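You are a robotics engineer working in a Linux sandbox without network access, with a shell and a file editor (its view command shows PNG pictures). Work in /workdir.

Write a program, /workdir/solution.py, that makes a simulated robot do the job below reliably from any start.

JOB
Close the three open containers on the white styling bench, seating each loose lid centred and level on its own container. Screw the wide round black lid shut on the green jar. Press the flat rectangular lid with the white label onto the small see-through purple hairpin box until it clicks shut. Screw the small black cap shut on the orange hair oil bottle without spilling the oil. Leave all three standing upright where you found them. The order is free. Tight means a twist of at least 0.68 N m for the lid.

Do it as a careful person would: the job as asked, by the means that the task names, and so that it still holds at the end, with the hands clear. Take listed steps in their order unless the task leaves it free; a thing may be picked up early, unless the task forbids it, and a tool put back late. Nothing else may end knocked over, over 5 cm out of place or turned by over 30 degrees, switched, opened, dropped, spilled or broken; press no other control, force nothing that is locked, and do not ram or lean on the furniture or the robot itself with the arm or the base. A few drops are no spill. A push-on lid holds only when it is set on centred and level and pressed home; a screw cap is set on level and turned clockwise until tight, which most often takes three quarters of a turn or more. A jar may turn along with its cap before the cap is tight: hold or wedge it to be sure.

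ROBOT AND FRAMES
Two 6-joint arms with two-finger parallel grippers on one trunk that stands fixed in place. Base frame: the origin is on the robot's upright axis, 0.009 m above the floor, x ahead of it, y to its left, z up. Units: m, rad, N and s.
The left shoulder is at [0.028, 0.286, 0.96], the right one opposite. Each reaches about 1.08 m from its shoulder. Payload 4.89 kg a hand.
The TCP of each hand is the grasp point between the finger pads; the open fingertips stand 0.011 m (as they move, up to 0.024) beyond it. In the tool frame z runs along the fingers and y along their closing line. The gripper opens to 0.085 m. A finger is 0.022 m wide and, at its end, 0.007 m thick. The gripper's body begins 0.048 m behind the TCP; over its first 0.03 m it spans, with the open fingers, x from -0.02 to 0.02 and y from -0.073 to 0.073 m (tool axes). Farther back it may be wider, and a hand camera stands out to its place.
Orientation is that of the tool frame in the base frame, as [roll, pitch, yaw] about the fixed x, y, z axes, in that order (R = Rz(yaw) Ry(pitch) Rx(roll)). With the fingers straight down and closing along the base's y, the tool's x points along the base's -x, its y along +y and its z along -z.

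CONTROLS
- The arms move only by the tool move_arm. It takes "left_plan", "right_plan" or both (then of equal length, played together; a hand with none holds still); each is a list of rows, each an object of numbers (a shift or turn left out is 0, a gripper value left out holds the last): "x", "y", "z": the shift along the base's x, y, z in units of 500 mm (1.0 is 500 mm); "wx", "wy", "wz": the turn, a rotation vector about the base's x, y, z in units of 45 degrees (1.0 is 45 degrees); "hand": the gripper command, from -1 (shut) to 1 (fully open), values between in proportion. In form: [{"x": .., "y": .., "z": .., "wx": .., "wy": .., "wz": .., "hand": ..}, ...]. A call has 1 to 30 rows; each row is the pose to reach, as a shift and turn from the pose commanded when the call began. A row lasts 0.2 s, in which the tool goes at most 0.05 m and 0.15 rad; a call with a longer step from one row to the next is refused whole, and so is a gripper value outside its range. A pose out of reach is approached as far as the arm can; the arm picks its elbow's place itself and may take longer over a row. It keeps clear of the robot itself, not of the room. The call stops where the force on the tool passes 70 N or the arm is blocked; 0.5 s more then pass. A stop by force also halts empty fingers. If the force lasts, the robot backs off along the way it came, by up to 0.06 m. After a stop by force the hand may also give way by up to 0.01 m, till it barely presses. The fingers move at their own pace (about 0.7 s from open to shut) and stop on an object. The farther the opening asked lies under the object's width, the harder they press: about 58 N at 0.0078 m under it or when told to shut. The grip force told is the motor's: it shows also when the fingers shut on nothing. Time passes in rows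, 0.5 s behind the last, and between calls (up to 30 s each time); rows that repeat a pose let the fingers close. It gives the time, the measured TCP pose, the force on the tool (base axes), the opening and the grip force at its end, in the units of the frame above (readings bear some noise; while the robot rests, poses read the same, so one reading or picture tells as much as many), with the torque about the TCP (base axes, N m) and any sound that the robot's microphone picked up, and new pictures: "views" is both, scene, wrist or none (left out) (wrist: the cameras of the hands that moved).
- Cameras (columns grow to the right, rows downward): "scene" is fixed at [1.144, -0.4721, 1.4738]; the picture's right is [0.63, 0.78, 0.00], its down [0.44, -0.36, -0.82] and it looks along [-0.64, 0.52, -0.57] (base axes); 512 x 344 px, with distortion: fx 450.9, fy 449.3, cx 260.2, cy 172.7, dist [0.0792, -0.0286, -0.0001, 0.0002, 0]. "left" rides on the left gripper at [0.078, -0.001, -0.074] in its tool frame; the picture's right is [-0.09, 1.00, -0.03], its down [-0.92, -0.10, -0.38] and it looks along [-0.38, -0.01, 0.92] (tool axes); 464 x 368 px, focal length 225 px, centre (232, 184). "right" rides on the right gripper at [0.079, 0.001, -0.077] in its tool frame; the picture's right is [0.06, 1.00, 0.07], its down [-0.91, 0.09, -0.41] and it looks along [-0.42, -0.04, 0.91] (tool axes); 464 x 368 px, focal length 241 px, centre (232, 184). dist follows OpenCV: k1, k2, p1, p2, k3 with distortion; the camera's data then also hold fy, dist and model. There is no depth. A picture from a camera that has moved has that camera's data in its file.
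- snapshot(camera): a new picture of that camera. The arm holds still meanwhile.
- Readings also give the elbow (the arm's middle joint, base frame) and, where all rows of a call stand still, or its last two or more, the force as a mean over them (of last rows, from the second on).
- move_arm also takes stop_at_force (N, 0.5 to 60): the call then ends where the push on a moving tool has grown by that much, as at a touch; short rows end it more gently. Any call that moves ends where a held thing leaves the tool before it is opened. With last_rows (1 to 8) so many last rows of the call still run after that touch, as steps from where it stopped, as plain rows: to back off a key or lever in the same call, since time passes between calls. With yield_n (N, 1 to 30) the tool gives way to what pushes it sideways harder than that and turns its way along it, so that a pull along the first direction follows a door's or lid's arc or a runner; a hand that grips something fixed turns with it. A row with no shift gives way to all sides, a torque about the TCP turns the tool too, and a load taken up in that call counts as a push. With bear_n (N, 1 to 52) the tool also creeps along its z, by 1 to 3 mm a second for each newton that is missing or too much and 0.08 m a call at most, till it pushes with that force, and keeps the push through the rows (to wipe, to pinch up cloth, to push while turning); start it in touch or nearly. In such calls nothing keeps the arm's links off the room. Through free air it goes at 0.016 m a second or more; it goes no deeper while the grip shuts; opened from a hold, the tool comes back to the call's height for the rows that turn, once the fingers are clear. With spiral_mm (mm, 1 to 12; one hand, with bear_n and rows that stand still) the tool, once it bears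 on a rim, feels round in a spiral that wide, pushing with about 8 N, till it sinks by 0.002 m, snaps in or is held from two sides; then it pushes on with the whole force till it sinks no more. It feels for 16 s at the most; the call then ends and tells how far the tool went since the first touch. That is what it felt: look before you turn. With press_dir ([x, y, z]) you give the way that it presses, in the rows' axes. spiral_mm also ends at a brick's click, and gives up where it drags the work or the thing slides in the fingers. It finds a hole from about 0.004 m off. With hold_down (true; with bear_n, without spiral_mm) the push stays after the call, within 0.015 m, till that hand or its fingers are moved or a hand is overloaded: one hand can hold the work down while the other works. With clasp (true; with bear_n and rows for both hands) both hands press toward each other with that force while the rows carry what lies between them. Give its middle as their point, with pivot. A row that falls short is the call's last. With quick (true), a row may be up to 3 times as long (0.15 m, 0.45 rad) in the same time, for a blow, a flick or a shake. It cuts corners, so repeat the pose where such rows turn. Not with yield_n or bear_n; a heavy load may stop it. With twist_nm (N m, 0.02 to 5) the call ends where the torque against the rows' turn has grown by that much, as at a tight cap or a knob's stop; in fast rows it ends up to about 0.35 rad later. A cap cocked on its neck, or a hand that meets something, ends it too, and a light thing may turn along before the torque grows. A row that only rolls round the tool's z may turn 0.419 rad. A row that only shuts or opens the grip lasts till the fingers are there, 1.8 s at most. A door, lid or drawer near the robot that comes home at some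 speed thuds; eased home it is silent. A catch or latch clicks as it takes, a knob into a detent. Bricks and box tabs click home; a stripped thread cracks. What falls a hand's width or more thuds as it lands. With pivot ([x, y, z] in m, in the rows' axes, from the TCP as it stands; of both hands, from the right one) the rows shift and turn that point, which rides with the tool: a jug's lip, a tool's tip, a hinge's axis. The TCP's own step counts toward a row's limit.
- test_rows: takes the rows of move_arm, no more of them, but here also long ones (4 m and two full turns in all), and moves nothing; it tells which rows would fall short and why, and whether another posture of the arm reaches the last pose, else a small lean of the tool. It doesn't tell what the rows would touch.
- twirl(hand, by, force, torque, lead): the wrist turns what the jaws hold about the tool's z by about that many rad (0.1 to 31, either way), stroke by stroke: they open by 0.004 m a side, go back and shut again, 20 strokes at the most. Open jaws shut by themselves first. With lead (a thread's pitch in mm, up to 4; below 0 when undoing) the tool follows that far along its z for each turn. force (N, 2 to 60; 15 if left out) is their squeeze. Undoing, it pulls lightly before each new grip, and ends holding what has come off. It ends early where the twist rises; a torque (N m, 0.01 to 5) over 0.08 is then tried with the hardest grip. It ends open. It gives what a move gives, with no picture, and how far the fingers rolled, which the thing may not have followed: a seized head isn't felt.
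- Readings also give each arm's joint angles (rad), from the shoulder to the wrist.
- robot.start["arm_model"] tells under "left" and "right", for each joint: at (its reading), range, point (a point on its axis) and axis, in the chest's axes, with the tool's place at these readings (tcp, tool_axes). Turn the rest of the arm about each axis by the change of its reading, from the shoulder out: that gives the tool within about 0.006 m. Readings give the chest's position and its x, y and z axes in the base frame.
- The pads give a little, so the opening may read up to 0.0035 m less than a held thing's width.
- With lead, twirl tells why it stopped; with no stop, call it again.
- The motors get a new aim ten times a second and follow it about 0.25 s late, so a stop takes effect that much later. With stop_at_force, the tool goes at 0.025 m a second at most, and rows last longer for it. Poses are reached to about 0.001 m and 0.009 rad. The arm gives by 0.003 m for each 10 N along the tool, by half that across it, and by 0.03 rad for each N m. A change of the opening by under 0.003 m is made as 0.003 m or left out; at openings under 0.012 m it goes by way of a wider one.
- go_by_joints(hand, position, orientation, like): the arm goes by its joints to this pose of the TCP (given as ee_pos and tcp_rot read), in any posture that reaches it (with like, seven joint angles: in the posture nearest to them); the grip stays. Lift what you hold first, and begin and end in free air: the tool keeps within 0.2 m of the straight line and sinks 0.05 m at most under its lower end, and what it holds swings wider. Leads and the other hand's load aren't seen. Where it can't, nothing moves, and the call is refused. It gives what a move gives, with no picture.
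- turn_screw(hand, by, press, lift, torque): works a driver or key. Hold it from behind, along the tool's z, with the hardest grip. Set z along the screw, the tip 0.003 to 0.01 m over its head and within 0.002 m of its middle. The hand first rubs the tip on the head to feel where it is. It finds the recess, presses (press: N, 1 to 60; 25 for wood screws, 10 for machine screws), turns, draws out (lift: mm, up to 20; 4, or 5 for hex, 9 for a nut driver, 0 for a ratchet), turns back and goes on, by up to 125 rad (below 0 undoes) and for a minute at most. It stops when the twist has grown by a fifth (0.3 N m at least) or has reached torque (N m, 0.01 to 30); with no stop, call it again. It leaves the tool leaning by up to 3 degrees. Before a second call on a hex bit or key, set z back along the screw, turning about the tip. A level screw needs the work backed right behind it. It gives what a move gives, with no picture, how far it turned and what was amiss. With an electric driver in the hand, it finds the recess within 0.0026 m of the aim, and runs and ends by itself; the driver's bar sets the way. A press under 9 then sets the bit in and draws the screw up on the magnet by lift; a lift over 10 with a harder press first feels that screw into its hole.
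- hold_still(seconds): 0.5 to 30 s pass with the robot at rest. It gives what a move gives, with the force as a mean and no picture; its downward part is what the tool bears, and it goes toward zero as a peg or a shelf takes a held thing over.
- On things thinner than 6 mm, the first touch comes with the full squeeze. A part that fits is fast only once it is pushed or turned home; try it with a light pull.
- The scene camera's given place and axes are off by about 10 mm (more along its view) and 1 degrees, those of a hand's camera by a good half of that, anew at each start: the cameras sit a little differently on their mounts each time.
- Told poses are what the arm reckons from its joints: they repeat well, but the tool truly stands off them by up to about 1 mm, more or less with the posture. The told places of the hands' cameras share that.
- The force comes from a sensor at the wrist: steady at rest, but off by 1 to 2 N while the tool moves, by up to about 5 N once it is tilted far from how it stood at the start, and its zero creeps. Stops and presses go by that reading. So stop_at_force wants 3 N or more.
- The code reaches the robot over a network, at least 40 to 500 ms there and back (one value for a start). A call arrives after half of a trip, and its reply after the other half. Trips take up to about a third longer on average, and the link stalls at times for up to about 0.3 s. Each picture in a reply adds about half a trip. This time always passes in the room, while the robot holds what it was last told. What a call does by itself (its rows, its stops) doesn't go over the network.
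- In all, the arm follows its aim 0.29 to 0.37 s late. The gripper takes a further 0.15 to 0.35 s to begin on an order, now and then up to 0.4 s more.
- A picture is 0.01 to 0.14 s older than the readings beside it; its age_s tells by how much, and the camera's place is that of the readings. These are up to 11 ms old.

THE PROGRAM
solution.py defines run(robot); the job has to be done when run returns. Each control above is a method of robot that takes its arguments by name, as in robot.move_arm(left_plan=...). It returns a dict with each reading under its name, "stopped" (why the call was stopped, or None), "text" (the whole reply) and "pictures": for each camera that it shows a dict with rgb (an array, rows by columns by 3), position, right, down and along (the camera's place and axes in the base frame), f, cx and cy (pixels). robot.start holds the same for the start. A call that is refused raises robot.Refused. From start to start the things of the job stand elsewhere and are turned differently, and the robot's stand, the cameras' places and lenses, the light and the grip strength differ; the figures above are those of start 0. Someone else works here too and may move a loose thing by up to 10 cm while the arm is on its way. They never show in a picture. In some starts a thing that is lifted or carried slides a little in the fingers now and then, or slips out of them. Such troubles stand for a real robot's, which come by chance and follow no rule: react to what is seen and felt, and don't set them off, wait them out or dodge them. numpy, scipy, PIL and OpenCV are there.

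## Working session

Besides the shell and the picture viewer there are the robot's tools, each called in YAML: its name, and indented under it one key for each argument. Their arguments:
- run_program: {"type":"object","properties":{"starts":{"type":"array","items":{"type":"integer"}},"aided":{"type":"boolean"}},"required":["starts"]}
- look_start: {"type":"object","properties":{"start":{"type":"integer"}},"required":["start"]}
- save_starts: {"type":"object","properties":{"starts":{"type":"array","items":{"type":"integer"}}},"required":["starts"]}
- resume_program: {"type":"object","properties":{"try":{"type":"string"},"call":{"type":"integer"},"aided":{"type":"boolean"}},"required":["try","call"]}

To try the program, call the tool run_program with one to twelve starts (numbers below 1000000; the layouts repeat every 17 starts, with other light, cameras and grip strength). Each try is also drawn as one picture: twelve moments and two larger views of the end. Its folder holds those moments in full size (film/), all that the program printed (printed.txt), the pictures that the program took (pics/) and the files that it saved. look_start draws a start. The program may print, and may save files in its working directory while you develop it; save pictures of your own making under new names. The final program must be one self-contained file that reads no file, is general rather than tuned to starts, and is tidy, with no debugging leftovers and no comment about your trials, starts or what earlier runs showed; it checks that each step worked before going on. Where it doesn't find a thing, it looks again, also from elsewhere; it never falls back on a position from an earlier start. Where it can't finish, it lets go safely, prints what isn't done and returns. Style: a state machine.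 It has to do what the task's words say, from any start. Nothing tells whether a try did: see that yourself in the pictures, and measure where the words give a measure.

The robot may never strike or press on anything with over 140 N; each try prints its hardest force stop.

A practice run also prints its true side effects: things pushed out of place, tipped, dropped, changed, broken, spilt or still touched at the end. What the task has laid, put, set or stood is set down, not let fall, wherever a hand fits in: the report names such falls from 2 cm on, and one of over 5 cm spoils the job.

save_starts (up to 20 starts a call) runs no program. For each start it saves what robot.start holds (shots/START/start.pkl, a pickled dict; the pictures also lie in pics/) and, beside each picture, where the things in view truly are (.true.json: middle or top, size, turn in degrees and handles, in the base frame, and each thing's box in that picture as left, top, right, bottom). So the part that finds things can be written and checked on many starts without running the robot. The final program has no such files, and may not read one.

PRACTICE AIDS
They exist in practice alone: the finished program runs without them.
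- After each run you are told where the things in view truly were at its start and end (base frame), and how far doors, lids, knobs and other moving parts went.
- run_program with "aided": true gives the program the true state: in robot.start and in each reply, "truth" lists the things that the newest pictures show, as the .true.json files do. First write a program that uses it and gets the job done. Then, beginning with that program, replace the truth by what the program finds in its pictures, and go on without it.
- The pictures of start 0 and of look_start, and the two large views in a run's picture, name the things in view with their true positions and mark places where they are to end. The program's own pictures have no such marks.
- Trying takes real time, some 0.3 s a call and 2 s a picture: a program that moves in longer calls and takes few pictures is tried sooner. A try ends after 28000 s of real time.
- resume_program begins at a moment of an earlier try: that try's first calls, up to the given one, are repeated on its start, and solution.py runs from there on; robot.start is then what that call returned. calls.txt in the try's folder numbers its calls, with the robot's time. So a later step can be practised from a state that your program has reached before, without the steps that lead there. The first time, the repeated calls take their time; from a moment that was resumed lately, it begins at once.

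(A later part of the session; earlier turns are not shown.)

```bash
cd /workdir && cat src/c_fit.py
```

```text
# --------------------------------------------------------------------------
# The things of the job, and fitting their outlines to pictures
# --------------------------------------------------------------------------

@dataclass(frozen=True)
class Kind:
    """The usual look of a thing."""
    colour: str
    plain_at: float  # share of the height at which the colour shows best
    width: float
    height: float
    rings: tuple  # side profile from the foot up: (share of the height, share of the width)
    long_side: float = 0.0  # in widths; 0 for round things
    corner: float = 0.0  # radius, in widths


KINDS = {
    "jar": Kind("green", 0.6, 0.080, 0.0538, ((0, .88), (.07, .99), (.25, 1.005), (.42, 1), (.57, .93), (.68, .85),
                                              (.74, .86), (.8, .82), (1, .845))),
    "bottle": Kind("orange", 0.6, 0.0422, 0.130, ((0, .85), (.025, .98), (.62, .99), (.7, .92), (.83, .62),
                                                  (.86, .6), (1, .63))),
    "jar lid": Kind("black", 0.6, 0.0735, 0.0152, ((0, 1), (.92, 1), (1, .96))),
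    "cap": Kind("black", 0.6, 0.0318, 0.0205, ((0, .99), (.94, .99), (1, .95))),
    "box lid": Kind("purple", 0.6, 0.0483, 0.0050, ((0, .975), (1, 1)), 1.603, 0.075),
    "box": Kind("purple", 0.95, 0.0463, 0.0400, ((0, .93), (.05, 1), (1, 1)), 1.627, 0.14),
}
X, Y, FOOT, WIDTH, HEIGHT, YAW, LONG_SIDE, TILT_X, TILT_Y = range(9)
RING_POINTS = 32
RING_WAYS = np.array([heading(2 * np.pi * (k + 0.5) / RING_POINTS)[:2] for k in range(RING_POINTS)])


class Thing:
    """A thing's place and size, as one vector that the fit can adjust."""

    def __init__(self, name, foot, yaw=0.0):
        self.name, self.kind = name, KINDS[name]
        self.values = np.array([*foot, self.kind.width, self.kind.height, yaw, self.kind.long_side, 0.0, 0.0])

    foot = property(lambda self: self.values[:3].copy())
    top = property(lambda self: self.foot + self.height * UP)
    width = property(lambda self: float(self.values[WIDTH]))
    height = property(lambda self: float(self.values[HEIGHT]))
    yaw = property(lambda self: float(self.values[YAW]))
    tilt = property(lambda self: length(self.values[TILT_X:]))
    is_round = property(lambda self: not self.kind.long_side)
    radius = property(lambda self: self.width / 2 * float(np.hypot(1.0, self.values[LONG_SIDE])))

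    def moved(self, foot, yaw=None):
        """An upright copy at another place."""
        other = Thing(self.name, foot)
        other.values[WIDTH:TILT_X] = self.values[WIDTH:TILT_X]
        other.values[YAW] = self.yaw if yaw is None else yaw
        return other

    def placed(self, frame):
        """A copy in any attitude."""
        upside_down = Pose(frame.at, frame.axes * [-1, 1, -1])
        other = self.moved(frame.at, upside_down.yaw)
        other.values[TILT_X:] = upside_down.swing[:2]
        return other

    def frame(self):
        return Pose(self.foot, turn([*self.values[TILT_X:], 0.0]) @ turn(self.yaw * UP))

    def vertices(self):
        levels, shares = np.array(self.kind.rings).T
        half = shares[:, None, None] * self.width / 2
        if self.is_round:
            flat = half * RING_WAYS
        else:
            corner = self.kind.corner * self.width
            extra = np.array([(self.values[LONG_SIDE] - 1) * self.width / 2, 0.0])
            flat = np.sign(RING_WAYS) * (half + extra - corner) + corner * RING_WAYS
        heights = np.repeat(levels * self.height, RING_POINTS)
        return self.frame().to_base(np.column_stack([flat.reshape(-1, 2), heights]))

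    def spheres(self):
        """Points all over the thing, as spheres without a radius."""
        points = self.vertices()[1::3]
        return np.column_stack([points, np.zeros(len(points))])

    def distance(self, points):
        """About how far points lie outside the thing."""
        local = self.frame().to_local(points)
        if self.is_round:
            levels, shares = np.array(self.kind.rings).T
            beside = np.hypot(local[..., 0], local[..., 1])
            beside = beside - np.interp(local[..., 2] / self.height, levels, shares) * self.width / 2
        else:
            gap = np.abs(local[..., :2]) - np.array([self.values[LONG_SIDE], 1.0]) * self.width / 2
            beside = np.linalg.norm(np.maximum(gap, 0), axis=-1) + np.minimum(gap.max(axis=-1), 0)
        above = local[..., 2] - self.height
        return np.hypot(np.maximum(beside, 0), np.maximum(above, 0)) + np.minimum(np.maximum(beside, above), 0)


class Outline:
    """The edge points that a view shows near a thing's expected outline."""

    def __init__(self, view, thing, hidden, reach):
        self.view, self.thing = view, thing
        pixels = view.project(thing.vertices())
        first = cv2.convexHull(pixels.astype(np.float32), returnPoints=False)[:, 0]
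        second = np.roll(first, -1)
        sides = pixels[second] - pixels[first]
        spans = np.linalg.norm(sides, axis=1) + 1e-9
        ends = np.cumsum(spans)
        spots = np.linspace(0, ends[-1], int(np.clip(ends[-1] / 2.5, 16, 120)), endpoint=False)
        side = np.searchsorted(ends, spots, side="right")
        first, second = first[side], second[side]
        share = (1 - (ends[side] - spots) / spans[side])[:, None]
        expected = pixels[first] + share * sides[side]
        normals = sides[side][:, ::-1] * [1, -1] / spans[side][:, None]
        normals *= np.sign(np.sum(normals * (expected - pixels.mean(axis=0)), axis=1))[:, None]

        steps = np.arange(-reach - 1.5, reach + 1.6, 0.5)
        probes = expected[:, None] + steps[:, None] * normals[:, None]
        profile = sample(view.tints[thing.kind.colour], probes)
        usable = np.abs(first // RING_POINTS - second // RING_POINTS) <= 1
        usable &= np.isfinite(profile).all(axis=1)
        usable &= sample(hidden, probes[:, np.abs(steps) < 2], 1.0).max(axis=1) < 0.5
        fall = np.nan_to_num(profile[:, :-4] - profile[:, 4:])
        steps = steps[2:-2]
        best = 1 + np.argmax((fall * (1 - 0.3 * (steps / reach) ** 2))[:, 1:-1], axis=1)
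        before, peak, after = (fall[np.arange(len(best)), best + k] for k in (-1, 0, 1))
        offset = steps[best] + 0.25 * (after - before) / np.maximum(2 * peak - before - after, 1e-6)
        found = usable & (peak > 0.05) & (peak >= np.maximum(before, after))

        self.in_view, self.usable = float(usable.mean()), int(usable.sum())
        self.first, self.second, self.share = first[found], second[found], share[found]
        self.normals = normals[found]
        self.edge = (expected + offset[:, None] * normals)[found]

    def misfit(self):
        """How many pixels the thing's outline now lies outside each edge point."""
        vertices = self.thing.vertices()
        points = vertices[self.first] * (1 - self.share) + vertices[self.second] * self.share
        return np.sum((self.view.project(points) - self.edge) * self.normals, axis=1)

    def support(self):
        """The share of the visible outline that lies on an edge."""
        return float(np.sum(np.abs(self.misfit()) < 1.2) / max(self.usable, 1))


class Unknown:
    """One number to fit. It may stand in several vectors; `spread` says how far it may stray."""

    def __init__(self, vectors, index, spread, change=0.0):
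        self.vectors, self.index, self.spread, self.change = vectors, index, spread, change

    def add(self, amount):
        self.change += amount
        for vector in self.vectors:
            vector[self.index] += amount

    def affects(self, outline):
        return any(v is outline.thing.values or v is outline.view.mount for v in self.vectors)


def unknowns_of(thing, spreads):
    return [Unknown([thing.values], index, spread) for index, spread in spreads.items()
            if not (thing.is_round and index in (YAW, LONG_SIDE))]


def adjust(outlines, unknowns, tolerance):
    """One robust Gauss-Newton step, in units of each unknown's spread."""
    slopes, misfits = [], []
    for outline in outlines:
        misfit = outline.misfit()
        slope = np.zeros((len(misfit), len(unknowns)))
        for column, unknown in enumerate(unknowns):
            if unknown.affects(outline):
                unknown.add(1e-3 * unknown.spread)
                slope[:, column] = (outline.misfit() - misfit) / 1e-3
                unknown.add(-1e-3 * unknown.spread)
        slopes.append(slope)
        misfits.append(misfit)
    slope, misfit = np.vstack(slopes), np.concatenate(misfits)
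    strayed = np.array([unknown.change / unknown.spread for unknown in unknowns])
    step = np.zeros(len(unknowns))
    for _ in range(8):
        weight = (1 + ((misfit + slope @ step) / tolerance) ** 2) ** -2 / tolerance ** 2
        weighted = slope.T * weight
        step = -np.linalg.solve(weighted @ slope + np.eye(len(step)), weighted @ misfit + strayed)
    for unknown, amount in zip(unknowns, step):
        unknown.add(amount * unknown.spread)


def fit(pairs, unknowns, others=(), reaches=(10, 10, 7, 5, 3, 2.5, 2.5)):
    """Fits the unknowns to (view, thing) pairs and returns the outlines as they then lie."""
    def in_front(thing):
        return [other.vertices() for other in others
                if other.name != thing.name and other.kind.colour != "purple" and other.top[2] > thing.top[2]]

    hidden = [(view.fingers() | view.cover(in_front(thing))).astype(np.float32) for view, thing in pairs]

    def outlines(reach):
        return [Outline(view, thing, mask, reach) for (view, thing), mask in zip(pairs, hidden)]

    for reach in reaches:
        adjust(outlines(reach), unknowns, 0.4 * reach)
    return outlines(2.5)


def support(outlines):
    """How well a thing shows in the better half of those views that hold a fair part of it."""
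    shares = sorted(outline.support() for outline in outlines if outline.in_view > 0.3)
    return float(np.mean(shares[(len(shares) - 1) // 2:])) if shares else 0.0
```

```bash
cd /workdir && cat src/d_scene.py
```

```text
# --------------------------------------------------------------------------
# The bench and what stands on it
# --------------------------------------------------------------------------

WORK_AREA = np.array([[0.56, -0.8], [1.1, 0.8]])
MAP_STEP, VOXEL = 0.003, 0.008
MOUNT_SPREADS = (0.005, 0.005, 0.01, 0.008, 0.008, 0.008)
PLACE_SPREADS = {X: 0.01, Y: 0.01, YAW: 0.3}
SURE = 0.58  # the share of its outline by which a thing counts as seen


def grid(area, step, z):
    xs, ys = (np.arange(low, high + step / 2, step) for low, high in area.T)
    return np.stack(np.meshgrid(xs, ys, [z], indexing="ij"), axis=-1)[:, :, 0]


def around(point, radius):
    return point[:2] + radius * np.array([[-1.0], [1.0]])


def fuse(views, mask, points):
    """The mean of a mask over the views that have each point in sight."""
    values = np.array([view.shows(mask, points) for view in views])
    return np.nansum(values, axis=0) / (np.isfinite(values).sum(axis=0) + 0.5)


def likely_places(thing, views, area, count):
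    """Copies of a thing at the places where a patch of its colour and size shows."""
    plane = grid(area, MAP_STEP, thing.foot[2])
    colour = fuse(views, thing.kind.colour, plane + thing.kind.plain_at * thing.height * UP)
    patch = grid(around(np.zeros(2), 22 * MAP_STEP), MAP_STEP, 0.0)
    yaws = [0.0] if thing.is_round else np.arange(12) * np.pi / 12
    scores = []
    for yaw in yaws:
        gap = thing.moved(np.zeros(3), yaw).distance(patch)
        inside, ring = gap < -0.002, (gap > 0.005) & (gap < 0.018)
        scores.append(cv2.filter2D(colour, -1, inside / inside.sum() - ring / ring.sum()))
    score, best_yaw = np.max(scores, axis=0), np.argmax(scores, axis=0)
    peaks = [tuple(cell) for cell in np.argwhere((score == ndimage.maximum_filter(score, 15)) & (score > 0.06))]
    peaks.sort(key=lambda cell: -score[cell])
    return [thing.moved(plane[cell], yaws[best_yaw[cell]]) for cell in peaks[:count]]


def rough_jar(views):
    """The jar, about where the views agree on something green; None if they do not."""
    levels = np.arange(0.62, 1.04, 0.008)
    space = np.array([grid(WORK_AREA, 0.008, z) for z in levels])
    green = ndimage.gaussian_filter(fuse(views, "green", space) ** 2, 2.2)
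    if green.max() < 0.02:
        return None
    return Thing("jar", space[np.unravel_index(green.argmax(), green.shape)] - 0.008 * UP)


class Scene:
    """What is known of the bench, the six things of the job and everything else that stands there."""

    def __init__(self):
        self.mounts = {side: np.zeros(6) for side in SIDE}
        self.things = {}
        self.level = self.edge = self.edge_yaw = self.edge_span = None
        self.voxels = self.seen = self.seen_bare = self.room = None

    def is_on(self, lid):
        """Whether a lid lies on its container and not on the bench."""
        return bool(lid.foot[2] > self.level + 0.02)

    def measure(self, thing, views, spreads, reaches=(10, 7, 5, 3, 2.5), extra=()):
        """Fits a thing to views, in place, and returns how well it then shows."""
        pairs = [(view, thing) for view in views if view.holds(thing.foot)]
        unknowns = [*unknowns_of(thing, spreads), *extra]
        return support(fit(pairs, unknowns, self.things.values(), reaches)) if pairs else 0.0

    def refine(self, thing, views):
        """Fits a thing's place and the camera's mount to a few views taken with one hand."""
        mount = [Unknown([views[0].mount], index, 0.03 * spread) for index, spread in enumerate(MOUNT_SPREADS)]
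        self.measure(thing, views, PLACE_SPREADS, (5, 3, 2.5), mount)

    def find(self, model, views, area, spreads=PLACE_SPREADS):
        """A copy of the model where the views show it standing, or None."""
        best, best_mark = None, SURE
        for thing in likely_places(model, views, area, 5):
            mark = self.measure(thing, views, spreads)
            mark -= 2 * abs(thing.width / model.width - 1) + abs(thing.height / model.height - 1) / 2
            taken = any(other.distance(thing.foot) < 0.005 and abs(other.foot[2] - thing.foot[2]) < 0.01
                        for other in self.things.values() if other.name != model.name)
            if mark > best_mark and not taken:
                best, best_mark = thing, mark
        return best

    def calibrate(self, views, level=None):
        """Fits the cameras' mounts, the things and, unless it is given, the bench's height to each other."""
        things = list(self.things.values())
        unknowns = [Unknown([mount], index, spread, mount[index]) for mount in self.mounts.values()
                    for index, spread in enumerate(MOUNT_SPREADS)]
        if level is None:
            unknowns.append(Unknown([thing.values for thing in things], FOOT, 0.02))
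        for thing in things:
            thing.values[FOOT] = level or thing.foot[2]
            sizes = {WIDTH: 0.05 * thing.width, HEIGHT: 0.05 * thing.height, LONG_SIDE: 0.02}
            unknowns += unknowns_of(thing, {**PLACE_SPREADS, **sizes})
        pairs = [(view, thing) for view in views for thing in things if view.holds(thing.foot)]
        fit(pairs, unknowns, things, (12, 12, 10, 8, 6, 4, 3, 2.5, 2.5) if level is None else (4, 3, 2.5, 2.5))
        self.level = float(things[0].foot[2])

    def map_out(self, views):
        """Finds the things in views of the whole bench and returns the names of those still missing."""
        jar = rough_jar(views)
        if jar is None:
            return list(KINDS)
        self.things = {"jar": jar}
        self.calibrate(views)
        for name in list(KINDS)[1:]:
            model = Thing(name, self.level * UP)
            model.values[[WIDTH, HEIGHT]] *= [jar.width / jar.kind.width, jar.height / jar.kind.height]
            sizes = {WIDTH: 0.02 * model.width, HEIGHT: 0.02 * model.height, LONG_SIDE: 0.02}
            thing = self.find(model, views, WORK_AREA, {**PLACE_SPREADS, **sizes})
            if thing:
                self.things[name] = thing
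                if thing.is_round:
                    self.calibrate(views)
        self.find_edge(views)
        self.voxels = np.stack([grid(WORK_AREA, VOXEL, self.level + z) for z in np.arange(0.006, 0.2, VOXEL)], 2)
        self.seen, self.seen_bare = np.zeros((2,) + self.voxels.shape[:3])
        self.carve(views)
        return [name for name in KINDS if name not in self.things]

    def find_edge(self, views):
        """The front edge, as a frame whose x points into the bench, and how far it runs to both sides."""
        feet = np.array([thing.foot for thing in self.things.values()])
        area = np.array([[0.45, -0.45], [0.9, 0.45]])
        plane = grid(area, MAP_STEP, self.level)
        light = np.array([view.shows("light", plane) for view in views])
        rises = np.clip(light[:, 2:] - light[:, :-2], -0.1, 0.1)
        rise = np.nansum(rises, axis=0) / (np.isfinite(rises).sum(axis=0) + 0.5)
        along = np.arange(-0.44, 0.44, 0.01)

        def contrast(x, yaw):
            line = np.array([x, 0.0]) + along[:, None] * heading(yaw + np.pi / 2)[:2]
            return sample(rise, ((line - area[0]) / MAP_STEP - [1, 0])[:, ::-1], 0.0)

        lines = [(x, yaw) for x, yaw in product(np.arange(0.5, 0.85, 0.002), np.arange(-0.3, 0.3, 0.006))
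                 if np.min((feet - [x, 0, 0]) @ heading(yaw)) > 0.005]
        x, yaw = max(lines, key=lambda line: contrast(*line).mean())
        self.edge, self.edge_yaw = Pose(np.array([x, 0.0, self.level]), turn(yaw * UP)), yaw
        sharp = along[ndimage.uniform_filter1d(contrast(x, yaw), 5) > 0.4 * contrast(x, yaw).mean()]
        self.edge_span = sharp.min(), sharp.max()

    def carve(self, views):
        """Frees the space through which the views see bare bench; the rest counts as taken."""
        for view in views:
            bare = view.shows("bare", self.voxels)
            self.seen += np.isfinite(bare)
            self.seen_bare += bare > 0.5
        for thing in self.things.values():
            self.seen_bare[thing.distance(self.voxels) < 0.016] += 1000
        solid = (self.seen_bare < np.clip(0.2 * self.seen, 1, 2)) & (self.edge.to_local(self.voxels)[..., 0] > 0.01)
        solid[:, :, 2:] = np.logical_and.accumulate(solid[:, :, 2:], axis=2)
        solid = ndimage.binary_opening(solid, np.ones((2, 2, 1)))
        self.room = ndimage.distance_transform_edt(~solid, VOXEL) - VOXEL / 2

    def clearance(self, spheres, but=()):
        """The least gap between a set of spheres (x, y, z, radius) and what stands on the bench."""
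        points, radii = spheres[..., :3], spheres[..., 3]
        cells = (points - self.voxels[0, 0, 0]) / VOXEL
        inside = np.clip(cells, 0, np.array(self.room.shape) - 1)
        gap = ndimage.map_coordinates(self.room, np.moveaxis(inside, -1, 0), order=1)
        gap += np.linalg.norm(cells - inside, axis=-1) * VOXEL
        for thing in self.things.values():
            if thing.name not in but:
                gap = np.minimum(gap, thing.distance(points))
        return np.min(gap - radii, axis=-1)
```

```bash
cd /workdir && cat src/e_plan.py src/f_arm.py
```

```text
# --------------------------------------------------------------------------
# Planning grasps and ways
# --------------------------------------------------------------------------

LID_OF = {"box": "box lid", "jar": "jar lid", "bottle": "cap"}
HANDLES = {"jar": (0.83, 0.24), "bottle": (0.61, 0.13), "box": (1.0, 0.4),
           "jar lid": (1.0, 0.8), "cap": (1.0, 0.8), "box lid": (1.0, 0.8)}  # shares of the width and of the height
FINGER_HALF_WIDTH = 0.011
SAFE_HEIGHT = 0.215  # of the TCP over the bench
HOVER = 0.045  # of the TCP over its place at a grasp
LID_HOVER = 0.025  # of a held lid over its container
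STATION_INSET = 0.057  # keeps the holding hand's camera in front of the bench
LIFTS, LIFT_COSTS = np.array([0.005, 0.03, 0.055]), np.array([1.0, 6.0, 15.0])


def hand_spheres(opening):
    """Spheres (x, y, z, radius), in the tool frame, that cover a hand."""
    tip, half = fingertip(opening), opening / 2
    finger = np.array([[-0.007, half + 0.004, tip - 0.004, 0.005], [0.007, half + 0.004, tip - 0.004, 0.005],
                       [0, half + 0.005, tip - 0.016, 0.009], [0, half + 0.007, tip - 0.033, 0.013],
                       [0, half + 0.012, tip - 0.056, 0.02], [0, 0.046, -0.075, 0.022]])
    body = [[0, 0, -0.078, 0.03], [0, 0, -0.125, 0.042], [0, 0, -0.18, 0.045],
            [0.084, 0, -0.09, 0.023], [0.055, 0, -0.115, 0.022], [-0.04, 0, -0.096, 0.025]]
    return np.vstack([finger, finger * [1, -1, 1, 1], body])


def arm_spheres(side, pose, opening, load=()):
    """Spheres that cover a hand, its load, its wrist and its forearm. `pose.at` may be an array of points."""
    local = np.vstack([hand_spheres(opening), *load])
    joints = arm_joints(side, pose)[0]
    forearm = [joints[..., :1, :] * share + joints[..., 1:2, :] * (1 - share) for share in (0.25, 0.5)]
    points = np.concatenate([pose.at[..., None, :] + local[:, :3] @ pose.axes.T, joints[..., 1:, :], *forearm], -2)
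    radii = np.concatenate([local[:, 3], np.full(5, 0.062)])
    return np.concatenate([points, np.broadcast_to(radii[:, None], points.shape[:-1] + (1,))], axis=-1)


def as_load(things, grasp):
    """The spheres of held things, in the tool frame."""
    return [np.column_stack([grasp.to_local(spheres[:, :3]), spheres[:, 3]])
            for spheres in (thing.spheres() for thing in things)]


def gap_between(first, second):
    distances = np.linalg.norm(first[:, None, :3] - second[None, :, :3], axis=-1)
    return float(np.min(distances - first[:, None, 3] - second[None, :, 3]))


def tightness(gap, ample):
    """A cost that grows from 0 at an ample gap to 1 at none."""
    return np.clip(1 - gap / ample, 0, None) ** 2


def handle_width(thing, yaw=0.0):
    """How wide a thing is between the fingers of a hand with that yaw."""
    lengthwise = not thing.is_round and abs(wrap(yaw - thing.yaw, np.pi)) > np.pi / 4
    return thing.width * (thing.values[LONG_SIDE] if lengthwise else HANDLES[thing.name][0])


def opening_for(thing, yaw=0.0):
    return min(FULL_OPENING, handle_width(thing, yaw) + 0.014)


def grasp_pose(thing, yaw, lean=0.0):
    """The pose in which the fingers hold a thing by its upper end."""
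    axes = attitude(yaw, lean)
    depth = HANDLES[thing.name][1] * thing.height - FINGER_HALF_WIDTH * (abs(np.sin(lean)) + np.cos(lean))
    return Pose(thing.top - depth * UP, axes).backed(fingertip(handle_width(thing, yaw)) - FINGER_HALF_WIDTH)


@dataclass
class Grasp:
    side: str
    yaw: float
    lean: float
    cost: float

    def on(self, thing):
        """The pose of this grasp, squared up to the thing as it is now known."""
        correction = 0.0 if thing.is_round else wrap(thing.yaw - self.yaw, np.pi / 2)
        return grasp_pose(thing, self.yaw + correction, self.lean)


@dataclass
class Station:
    """A place by the bench's edge where one hand can hold a container while the other turns its lid."""
    foot: np.ndarray
    cost: float
    turner: str = None


class Planner:
    def __init__(self, scene):
        self.scene = scene

    def route(self, side, start, goal, opening, load=(), but=(), low=False):
        """Poses that lead to a goal: over the top of everything, or if `low` as low as there is room."""
        def gap(pose):
            return self.scene.clearance(arm_spheres(side, pose, opening, load), but)

        least = min(0.003, gap(start) - 0.004, gap(goal) - 0.004)
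        for height in np.arange(0.035 if low else SAFE_HEIGHT, 0.34, 0.02):
            up, over = (within_reach(side, pose.raised(max(0.0, self.scene.level + height - pose.at[2])))
                        for pose in (start, goal))
            across = [within_reach(side, pose) for pose in up.toward(over, 0.03, 0.14)]
            if not all(reaches(side, pose) and gap(pose) > 0.012 for pose in across):
                continue
            rise, fall = self.climb(side, start, up), self.climb(side, goal, over)[::-1]
            if all(gap(pose) > least for pose in rise + fall):
                return rise[1:] + across + fall[1:]
        raise Setback(f"the {side} hand has no free way")

    @staticmethod
    def climb(side, low, high):
        """Poses from `low` straight up to the height of `high`, drawn back where the reach ends."""
        rise = high.at[2] - low.at[2]
        return [low] + [within_reach(side, low.raised(step))
                        for step in np.linspace(0, rise, int(np.ceil(rise / 0.025 - 1e-6)) + 1)[1:]]

    def viewpoints(self, side, thing, avoid=()):
        """Two poses high over a thing that see it from different sides, and from others than `avoid` do."""
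        options = []
        for yaw, lean in product(np.arange(-1.8, 1.9, 0.45), (0.0, 0.2, 0.4, 0.6, 0.8)):
            pose = Pose(thing.top, attitude(yaw, lean, bearing(side, thing.top)))
            pose = pose.backed(max(0.07, self.scene.level + SAFE_HEIGHT - thing.top[2]) / np.cos(lean))
            if reaches(side, pose) and self.scene.clearance(arm_spheres(side, pose, FULL_OPENING)) > 0.015:
                camera = pose.to_base(CAMERA_PLACE)
                sight = np.column_stack([np.linspace(thing.top, camera, 12)[2:], np.zeros(10)])
                blocked = tightness(self.scene.clearance(sight, [thing.name]), thing.radius)
                stale = sum(length(camera - view.told.at) < 0.04 for view in avoid)
                options.append((pose, camera, 0.06 * lean + 0.05 * blocked + 0.1 * stale))
        if not options:
            raise Setback(f"the {side} hand cannot look at the {thing.name}")
        first, second = max(product(options, options), key=lambda pair: (
            length(pair[0][1] - pair[0][0].at - pair[1][1] + pair[1][0].at) - pair[0][2] - pair[1][2]))
        return first[0], second[0]

    def grasps(self, thing, sides=SIDE, leans=(0.0,), but=(), beside=None):
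        """The ways to take a thing from above, best first. `beside` are further spheres to keep off."""
        if thing.is_round:
            yaws = self.scene.edge_yaw + np.arange(-4, 5) * np.pi / 6
        else:
            yaws = [yaw for yaw in wrap(thing.yaw + np.arange(4) * np.pi / 2) if abs(yaw) < 2.4]
        found = []
        for side, yaw, lean in product(sides, yaws, leans):
            poses = grasp_pose(thing, yaw, lean).shifted(np.outer([0.0, 0.02, HOVER], UP))
            play = opening_for(thing, yaw) - handle_width(thing, yaw)
            if play < 0.003 or not reaches(side, poses).all():
                continue
            spheres = arm_spheres(side, poses, opening_for(thing, yaw))
            gap = min(self.scene.clearance(spheres, [thing.name, *but]).min(),
                      poses.to_base(CAMERA_PLACE)[0, 2] - 0.028 - self.scene.level,
                      1.0 if beside is None else gap_between(spheres[0], beside))
            if gap > 0.002:
                cost = 0.3 * tightness(gap, 0.025) + tightness(play, 0.016) + 0.4 * abs(lean)
                cost += 0.02 * abs(yaw - bearing(side, thing.foot)) + 0.1 * length(thing.foot - arm_base(side))
                found.append(Grasp(side, yaw, lean, cost))
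        return sorted(found, key=lambda grasp: grasp.cost)

    def holding_pose(self, container):
        """The level hand that holds a container from the front."""
        height = 0.0235 if container.name == "jar" else 0.35 * container.height
        return Pose(container.foot + height * UP, attitude(self.scene.edge_yaw, np.pi / 2)).backed(0.004)

    def stations(self, container, lid):
        """The stations at which a container can be closed; with `lid` None, whether or not its lid can be had."""
        edge, (right_end, left_end) = self.scene.edge, self.scene.edge_span
        feet = [edge.to_base(np.array([STATION_INSET, along, 0.0]))
                for along in np.arange(right_end + 0.07, left_end - 0.07, 0.01)]
        if container.radius - 0.005 < edge.to_local(container.foot)[0] < STATION_INSET + 0.005:
            feet.append(container.foot)
        found = []
        for foot, turner in product(feet, SIDE):
            cost = self.station_cost(container.moved(foot), lid, turner)
            if cost is not None:
                found.append(Station(foot, cost, turner))
        return found

    def station_cost(self, container, lid, turner):
        """How awkward it is to close a container where it is; None if that cannot be done."""
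        scene, holder, but = self.scene, OTHER[turner], [container.name]
        model = scene.things[LID_OF[container.name]]
        if lid is None:
            but.append(model.name)
        hold = self.holding_pose(container)
        approach = hold.backed(np.array([[0.0], [0.05], [0.1], [0.1]])).shifted(np.outer([0, 0, 0, 0.2], UP))
        turning = [grasp_pose(model.moved(container.top - 0.75 * model.height * UP), yaw)
                   for yaw in np.arange(12) * np.pi / 6]
        if not (reaches(holder, approach).all() and reaches(turner, turning[0].raised(0.07))):
            return None
        holding = arm_spheres(holder, approach, FULL_OPENING)
        sweep = np.vstack([arm_spheres(turner, pose, opening_for(model)) for pose in turning])
        gap = min(scene.clearance(container.spheres(), but), scene.clearance(holding, but).min(),
                  scene.clearance(sweep, but))
        if gap < 0.008 or gap_between(sweep, holding[0, -5:]) < 0.03:
            return None
        cost = 0.5 * tightness(gap, 0.03) + 1.5 * max(0.0, abs(container.foot[1] - 0.05 * SIDE[turner]) - 0.15)
        if lid is None:
            return cost
        grasps = self.grasps(lid, [turner], but=but, beside=np.vstack([holding[0], container.spheres()]))
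        return cost + grasps[0].cost + 0.2 * length(lid.foot - container.foot) if grasps else None

    def carriage(self, things, stations):
        """The best grasp of the last of some stacked things, the best station, and the shifts that lead there."""
        names, start = [thing.name for thing in things], things[0].foot
        plans = []
        for grasp in self.grasps(things[-1], leans=(0.0, 0.2, 0.4, 0.6, 0.8), but=names)[:24]:
            if len(plans) > 3 or plans and min(plan[0] for plan in plans) < 0.8:
                break
            shifts, costs, before = self.carrying_costs(things, grasp, stations)
            ends = [np.linalg.norm(start + shifts - station.foot, axis=1).argmin() for station in stations]
            cost, end, station = min(((costs[end] + station.cost, end, station)
                                      for end, station in zip(ends, stations)), key=lambda option: option[0])
            if np.isfinite(cost):
                way = [station.foot - start + LIFTS[0] * UP]
                while end >= 0:
                    way.append(shifts[end])
                    end = before[end]
                plans.append((cost + grasp.cost, grasp, station, way[::-1]))
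        if not plans:
            raise Setback(f"there is no way to carry the {names[0]}")
        return min(plans, key=lambda plan: plan[0])[1:]

    def carrying_costs(self, things, grasp, stations):
        """A lattice of shifts of a held thing, the cost of getting to each, and the shift before it."""
        scene, start, pose = self.scene, things[0].foot, grasp.on(things[-1])
        opening = opening_for(things[-1], grasp.yaw)
        ends = np.array([start] + [station.foot for station in stations])
        area = np.round([ends.min(axis=0)[:2] - [0.02, 0.15] - start[:2], ends.max(axis=0)[:2] + [0.08, 0.15] - start[:2]], 2)
        shifts = np.stack([grid(area, 0.01, lift) for lift in LIFTS], axis=2)
        on_bench = scene.edge.to_local(start + shifts)[..., 0] > min(0.05, scene.edge.to_local(ends)[:, 0].min()) - 0.008
        usable = on_bench & reaches(grasp.side, pose.shifted(shifts))
        gap = np.full(usable.shape, -1.0)
        gap[usable] = scene.clearance(arm_spheres(grasp.side, pose.shifted(shifts[usable]), opening,
                                                  as_load(things[:1], pose)), [thing.name for thing in things])
        at_an_end = np.minimum(np.linalg.norm(shifts, axis=-1), np.linalg.norm(start + shifts - ends[-1], axis=-1)) < 0.02
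        usable &= (gap > 0.004) | at_an_end
        price = (LIFT_COSTS + 12 * tightness(gap, 0.02)).ravel()

        numbers = np.pad(np.where(usable, np.arange(usable.size).reshape(usable.shape), -1), 1, constant_values=-1)
        shifts, links = shifts.reshape(-1, 3), []
        for step in ((1, 0, 0), (0, 1, 0), (1, 1, 0), (1, -1, 0), (0, 0, 1)):
            pairs = np.stack([numbers, np.roll(numbers, step, (0, 1, 2))]).reshape(2, -1)
            links.append(pairs[:, pairs.min(axis=0) >= 0])
        first, second = np.hstack(links)
        weights = np.linalg.norm(shifts[first] - shifts[second], axis=1) * (price[first] + price[second]) / 2
        costs, before = dijkstra(sparse.csr_matrix((weights, (first, second)), (len(shifts),) * 2), directed=False,
                                 indices=np.linalg.norm(shifts, axis=1).argmin(), return_predecessors=True)
        return shifts, costs, before

    def lid_transfer(self, lid, box):
        """The best grasp of the box lid and the matching one that lays it on the box, or None."""
        leans = (0.0, 0.2, -0.2, 0.4, -0.4)
        pairs = [(take, lay) for take in self.grasps(lid, leans=leans, but=[box.name] * self.scene.is_on(lid))
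                 for lay in self.grasps(lid.moved(box.top, box.yaw), [take.side], [take.lean], [box.name])
                 if abs(wrap(take.yaw - lid.yaw - lay.yaw + box.yaw, np.pi)) < 0.1]
        return min(pairs, key=lambda pair: pair[0].cost + pair[1].cost + 0.02 * abs(pair[0].yaw - pair[1].yaw),
                   default=None)


# --------------------------------------------------------------------------
# Working the arms
# --------------------------------------------------------------------------

class Link:
    """The way to the robot; it keeps the newest readings and the sounds heard."""

    def __init__(self, robot):
        self.robot, self.readings, self.sounds = robot, dict(robot.start), []

    def call(self, control, **arguments):
        try:
            reply = getattr(self.robot, control)(**arguments)
        except self.robot.Refused as refusal:
            raise Setback(f"{control} was refused: {refusal}") from refusal
        self.readings.update(reply)
        self.sounds += re.findall(r"heard: (.*)", reply["text"])
        return reply


class Arm:
    def __init__(self, link, side, mount):
        self.link, self.side, self.mount = link, side, mount
        self.load = {}  # the frames of the things carried, in the tool frame, by name
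        self.held_width = None

    def reading(self, name):
        return np.array(self.link.readings[f"{self.side}_{name}"], float)

    pose = property(lambda self: Pose(self.reading("ee_pos"),
                                      Rotation.from_euler("xyz", self.reading("tcp_rot")).as_matrix()))
    opening = property(lambda self: float(np.clip(self.reading("gripper_width"), 0, FULL_OPENING)))
    holds = property(lambda self: self.held_width is not None and abs(self.opening - self.held_width) < 0.004)

    def follow(self, poses, opening=None, **options):
        """Moves through poses, one a row, and returns why that was stopped, or None."""
        start = self.pose
        for first in range(0, len(poses), 30):
            rows = []
            for pose in poses[first:first + 30]:
                numbers = [*(pose.at - start.at) / 0.5, *turn_between(start.axes, pose.axes) / (np.pi / 4)]
                if opening is not None:
                    numbers.append(np.clip(2 * opening / FULL_OPENING - 1, -1, 1))
                rows.append(dict(zip(("x", "y", "z", "wx", "wy", "wz", "hand"), map(float, numbers))))
            stopped = self.link.call("move_arm", **{f"{self.side}_plan": rows}, **options)["stopped"]
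            if stopped:
                return stopped
            start = pose
        return None

    def go_through(self, poses, opening=None):
        goal = poses[-1]
        for _ in range(2):
            stopped = self.follow(poses + [goal], opening)
            if stopped:
                raise Setback(f"the {self.side} hand was stopped: {stopped}")
            if length(self.pose.at - goal.at) < 0.005:
                return
            poses = self.pose.toward(goal, 0.025, 0.14)
        raise Setback(f"the {self.side} hand fell short of its aim")

    def go(self, pose, step=0.025, opening=None):
        self.go_through(self.pose.toward(pose, step, 0.14), opening)

    def settle(self, pose):
        """Takes out what error a move has left."""
        for _ in range(2):
            if length(self.pose.at - pose.at) > 0.0006 or length(turn_between(self.pose.axes, pose.axes)) > 0.006:
                self.go(pose)

    def feel(self, pose, step=0.0025, force=4.0):
        """Creeps to a pose and returns whether something was touched on the way."""
        stopped = self.follow(self.pose.toward(pose, step, 0.05), stop_at_force=force)
        if stopped and "force" not in stopped:
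            raise Setback(f"the {self.side} hand was stopped: {stopped}")
        return stopped is not None

    def land(self, pose, beyond):
        """Feels down to a pose at which a touch is expected, and `beyond` it if need be."""
        if self.feel(pose.raised(0.005), 0.003):
            return True
        self.settle(pose.raised(0.005))
        return self.feel(pose.raised(-beyond), 0.0015)

    def bear(self, force, **options):
        return self.follow([self.pose] * 5, bear_n=force, **options)

    def open(self, opening):
        self.load, self.held_width = {}, None
        self.follow([self.pose], opening)

    def grip(self, width, squeeze=FULL_OPENING):
        """Shuts the fingers on something of about that width."""
        self.follow([self.pose], width - squeeze)
        if not (-0.005 < self.opening - width < 0.003 and self.reading("grip_force") > 5):
            raise Setback(f"the {self.side} fingers shut to {self.opening:.4f} m instead of {width:.4f} m")
        self.held_width = self.opening

    def look(self):
        picture = self.link.call("snapshot", camera=self.side)["pictures"][self.side]
        return View(picture, self.pose, self.opening, self.mount)
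```

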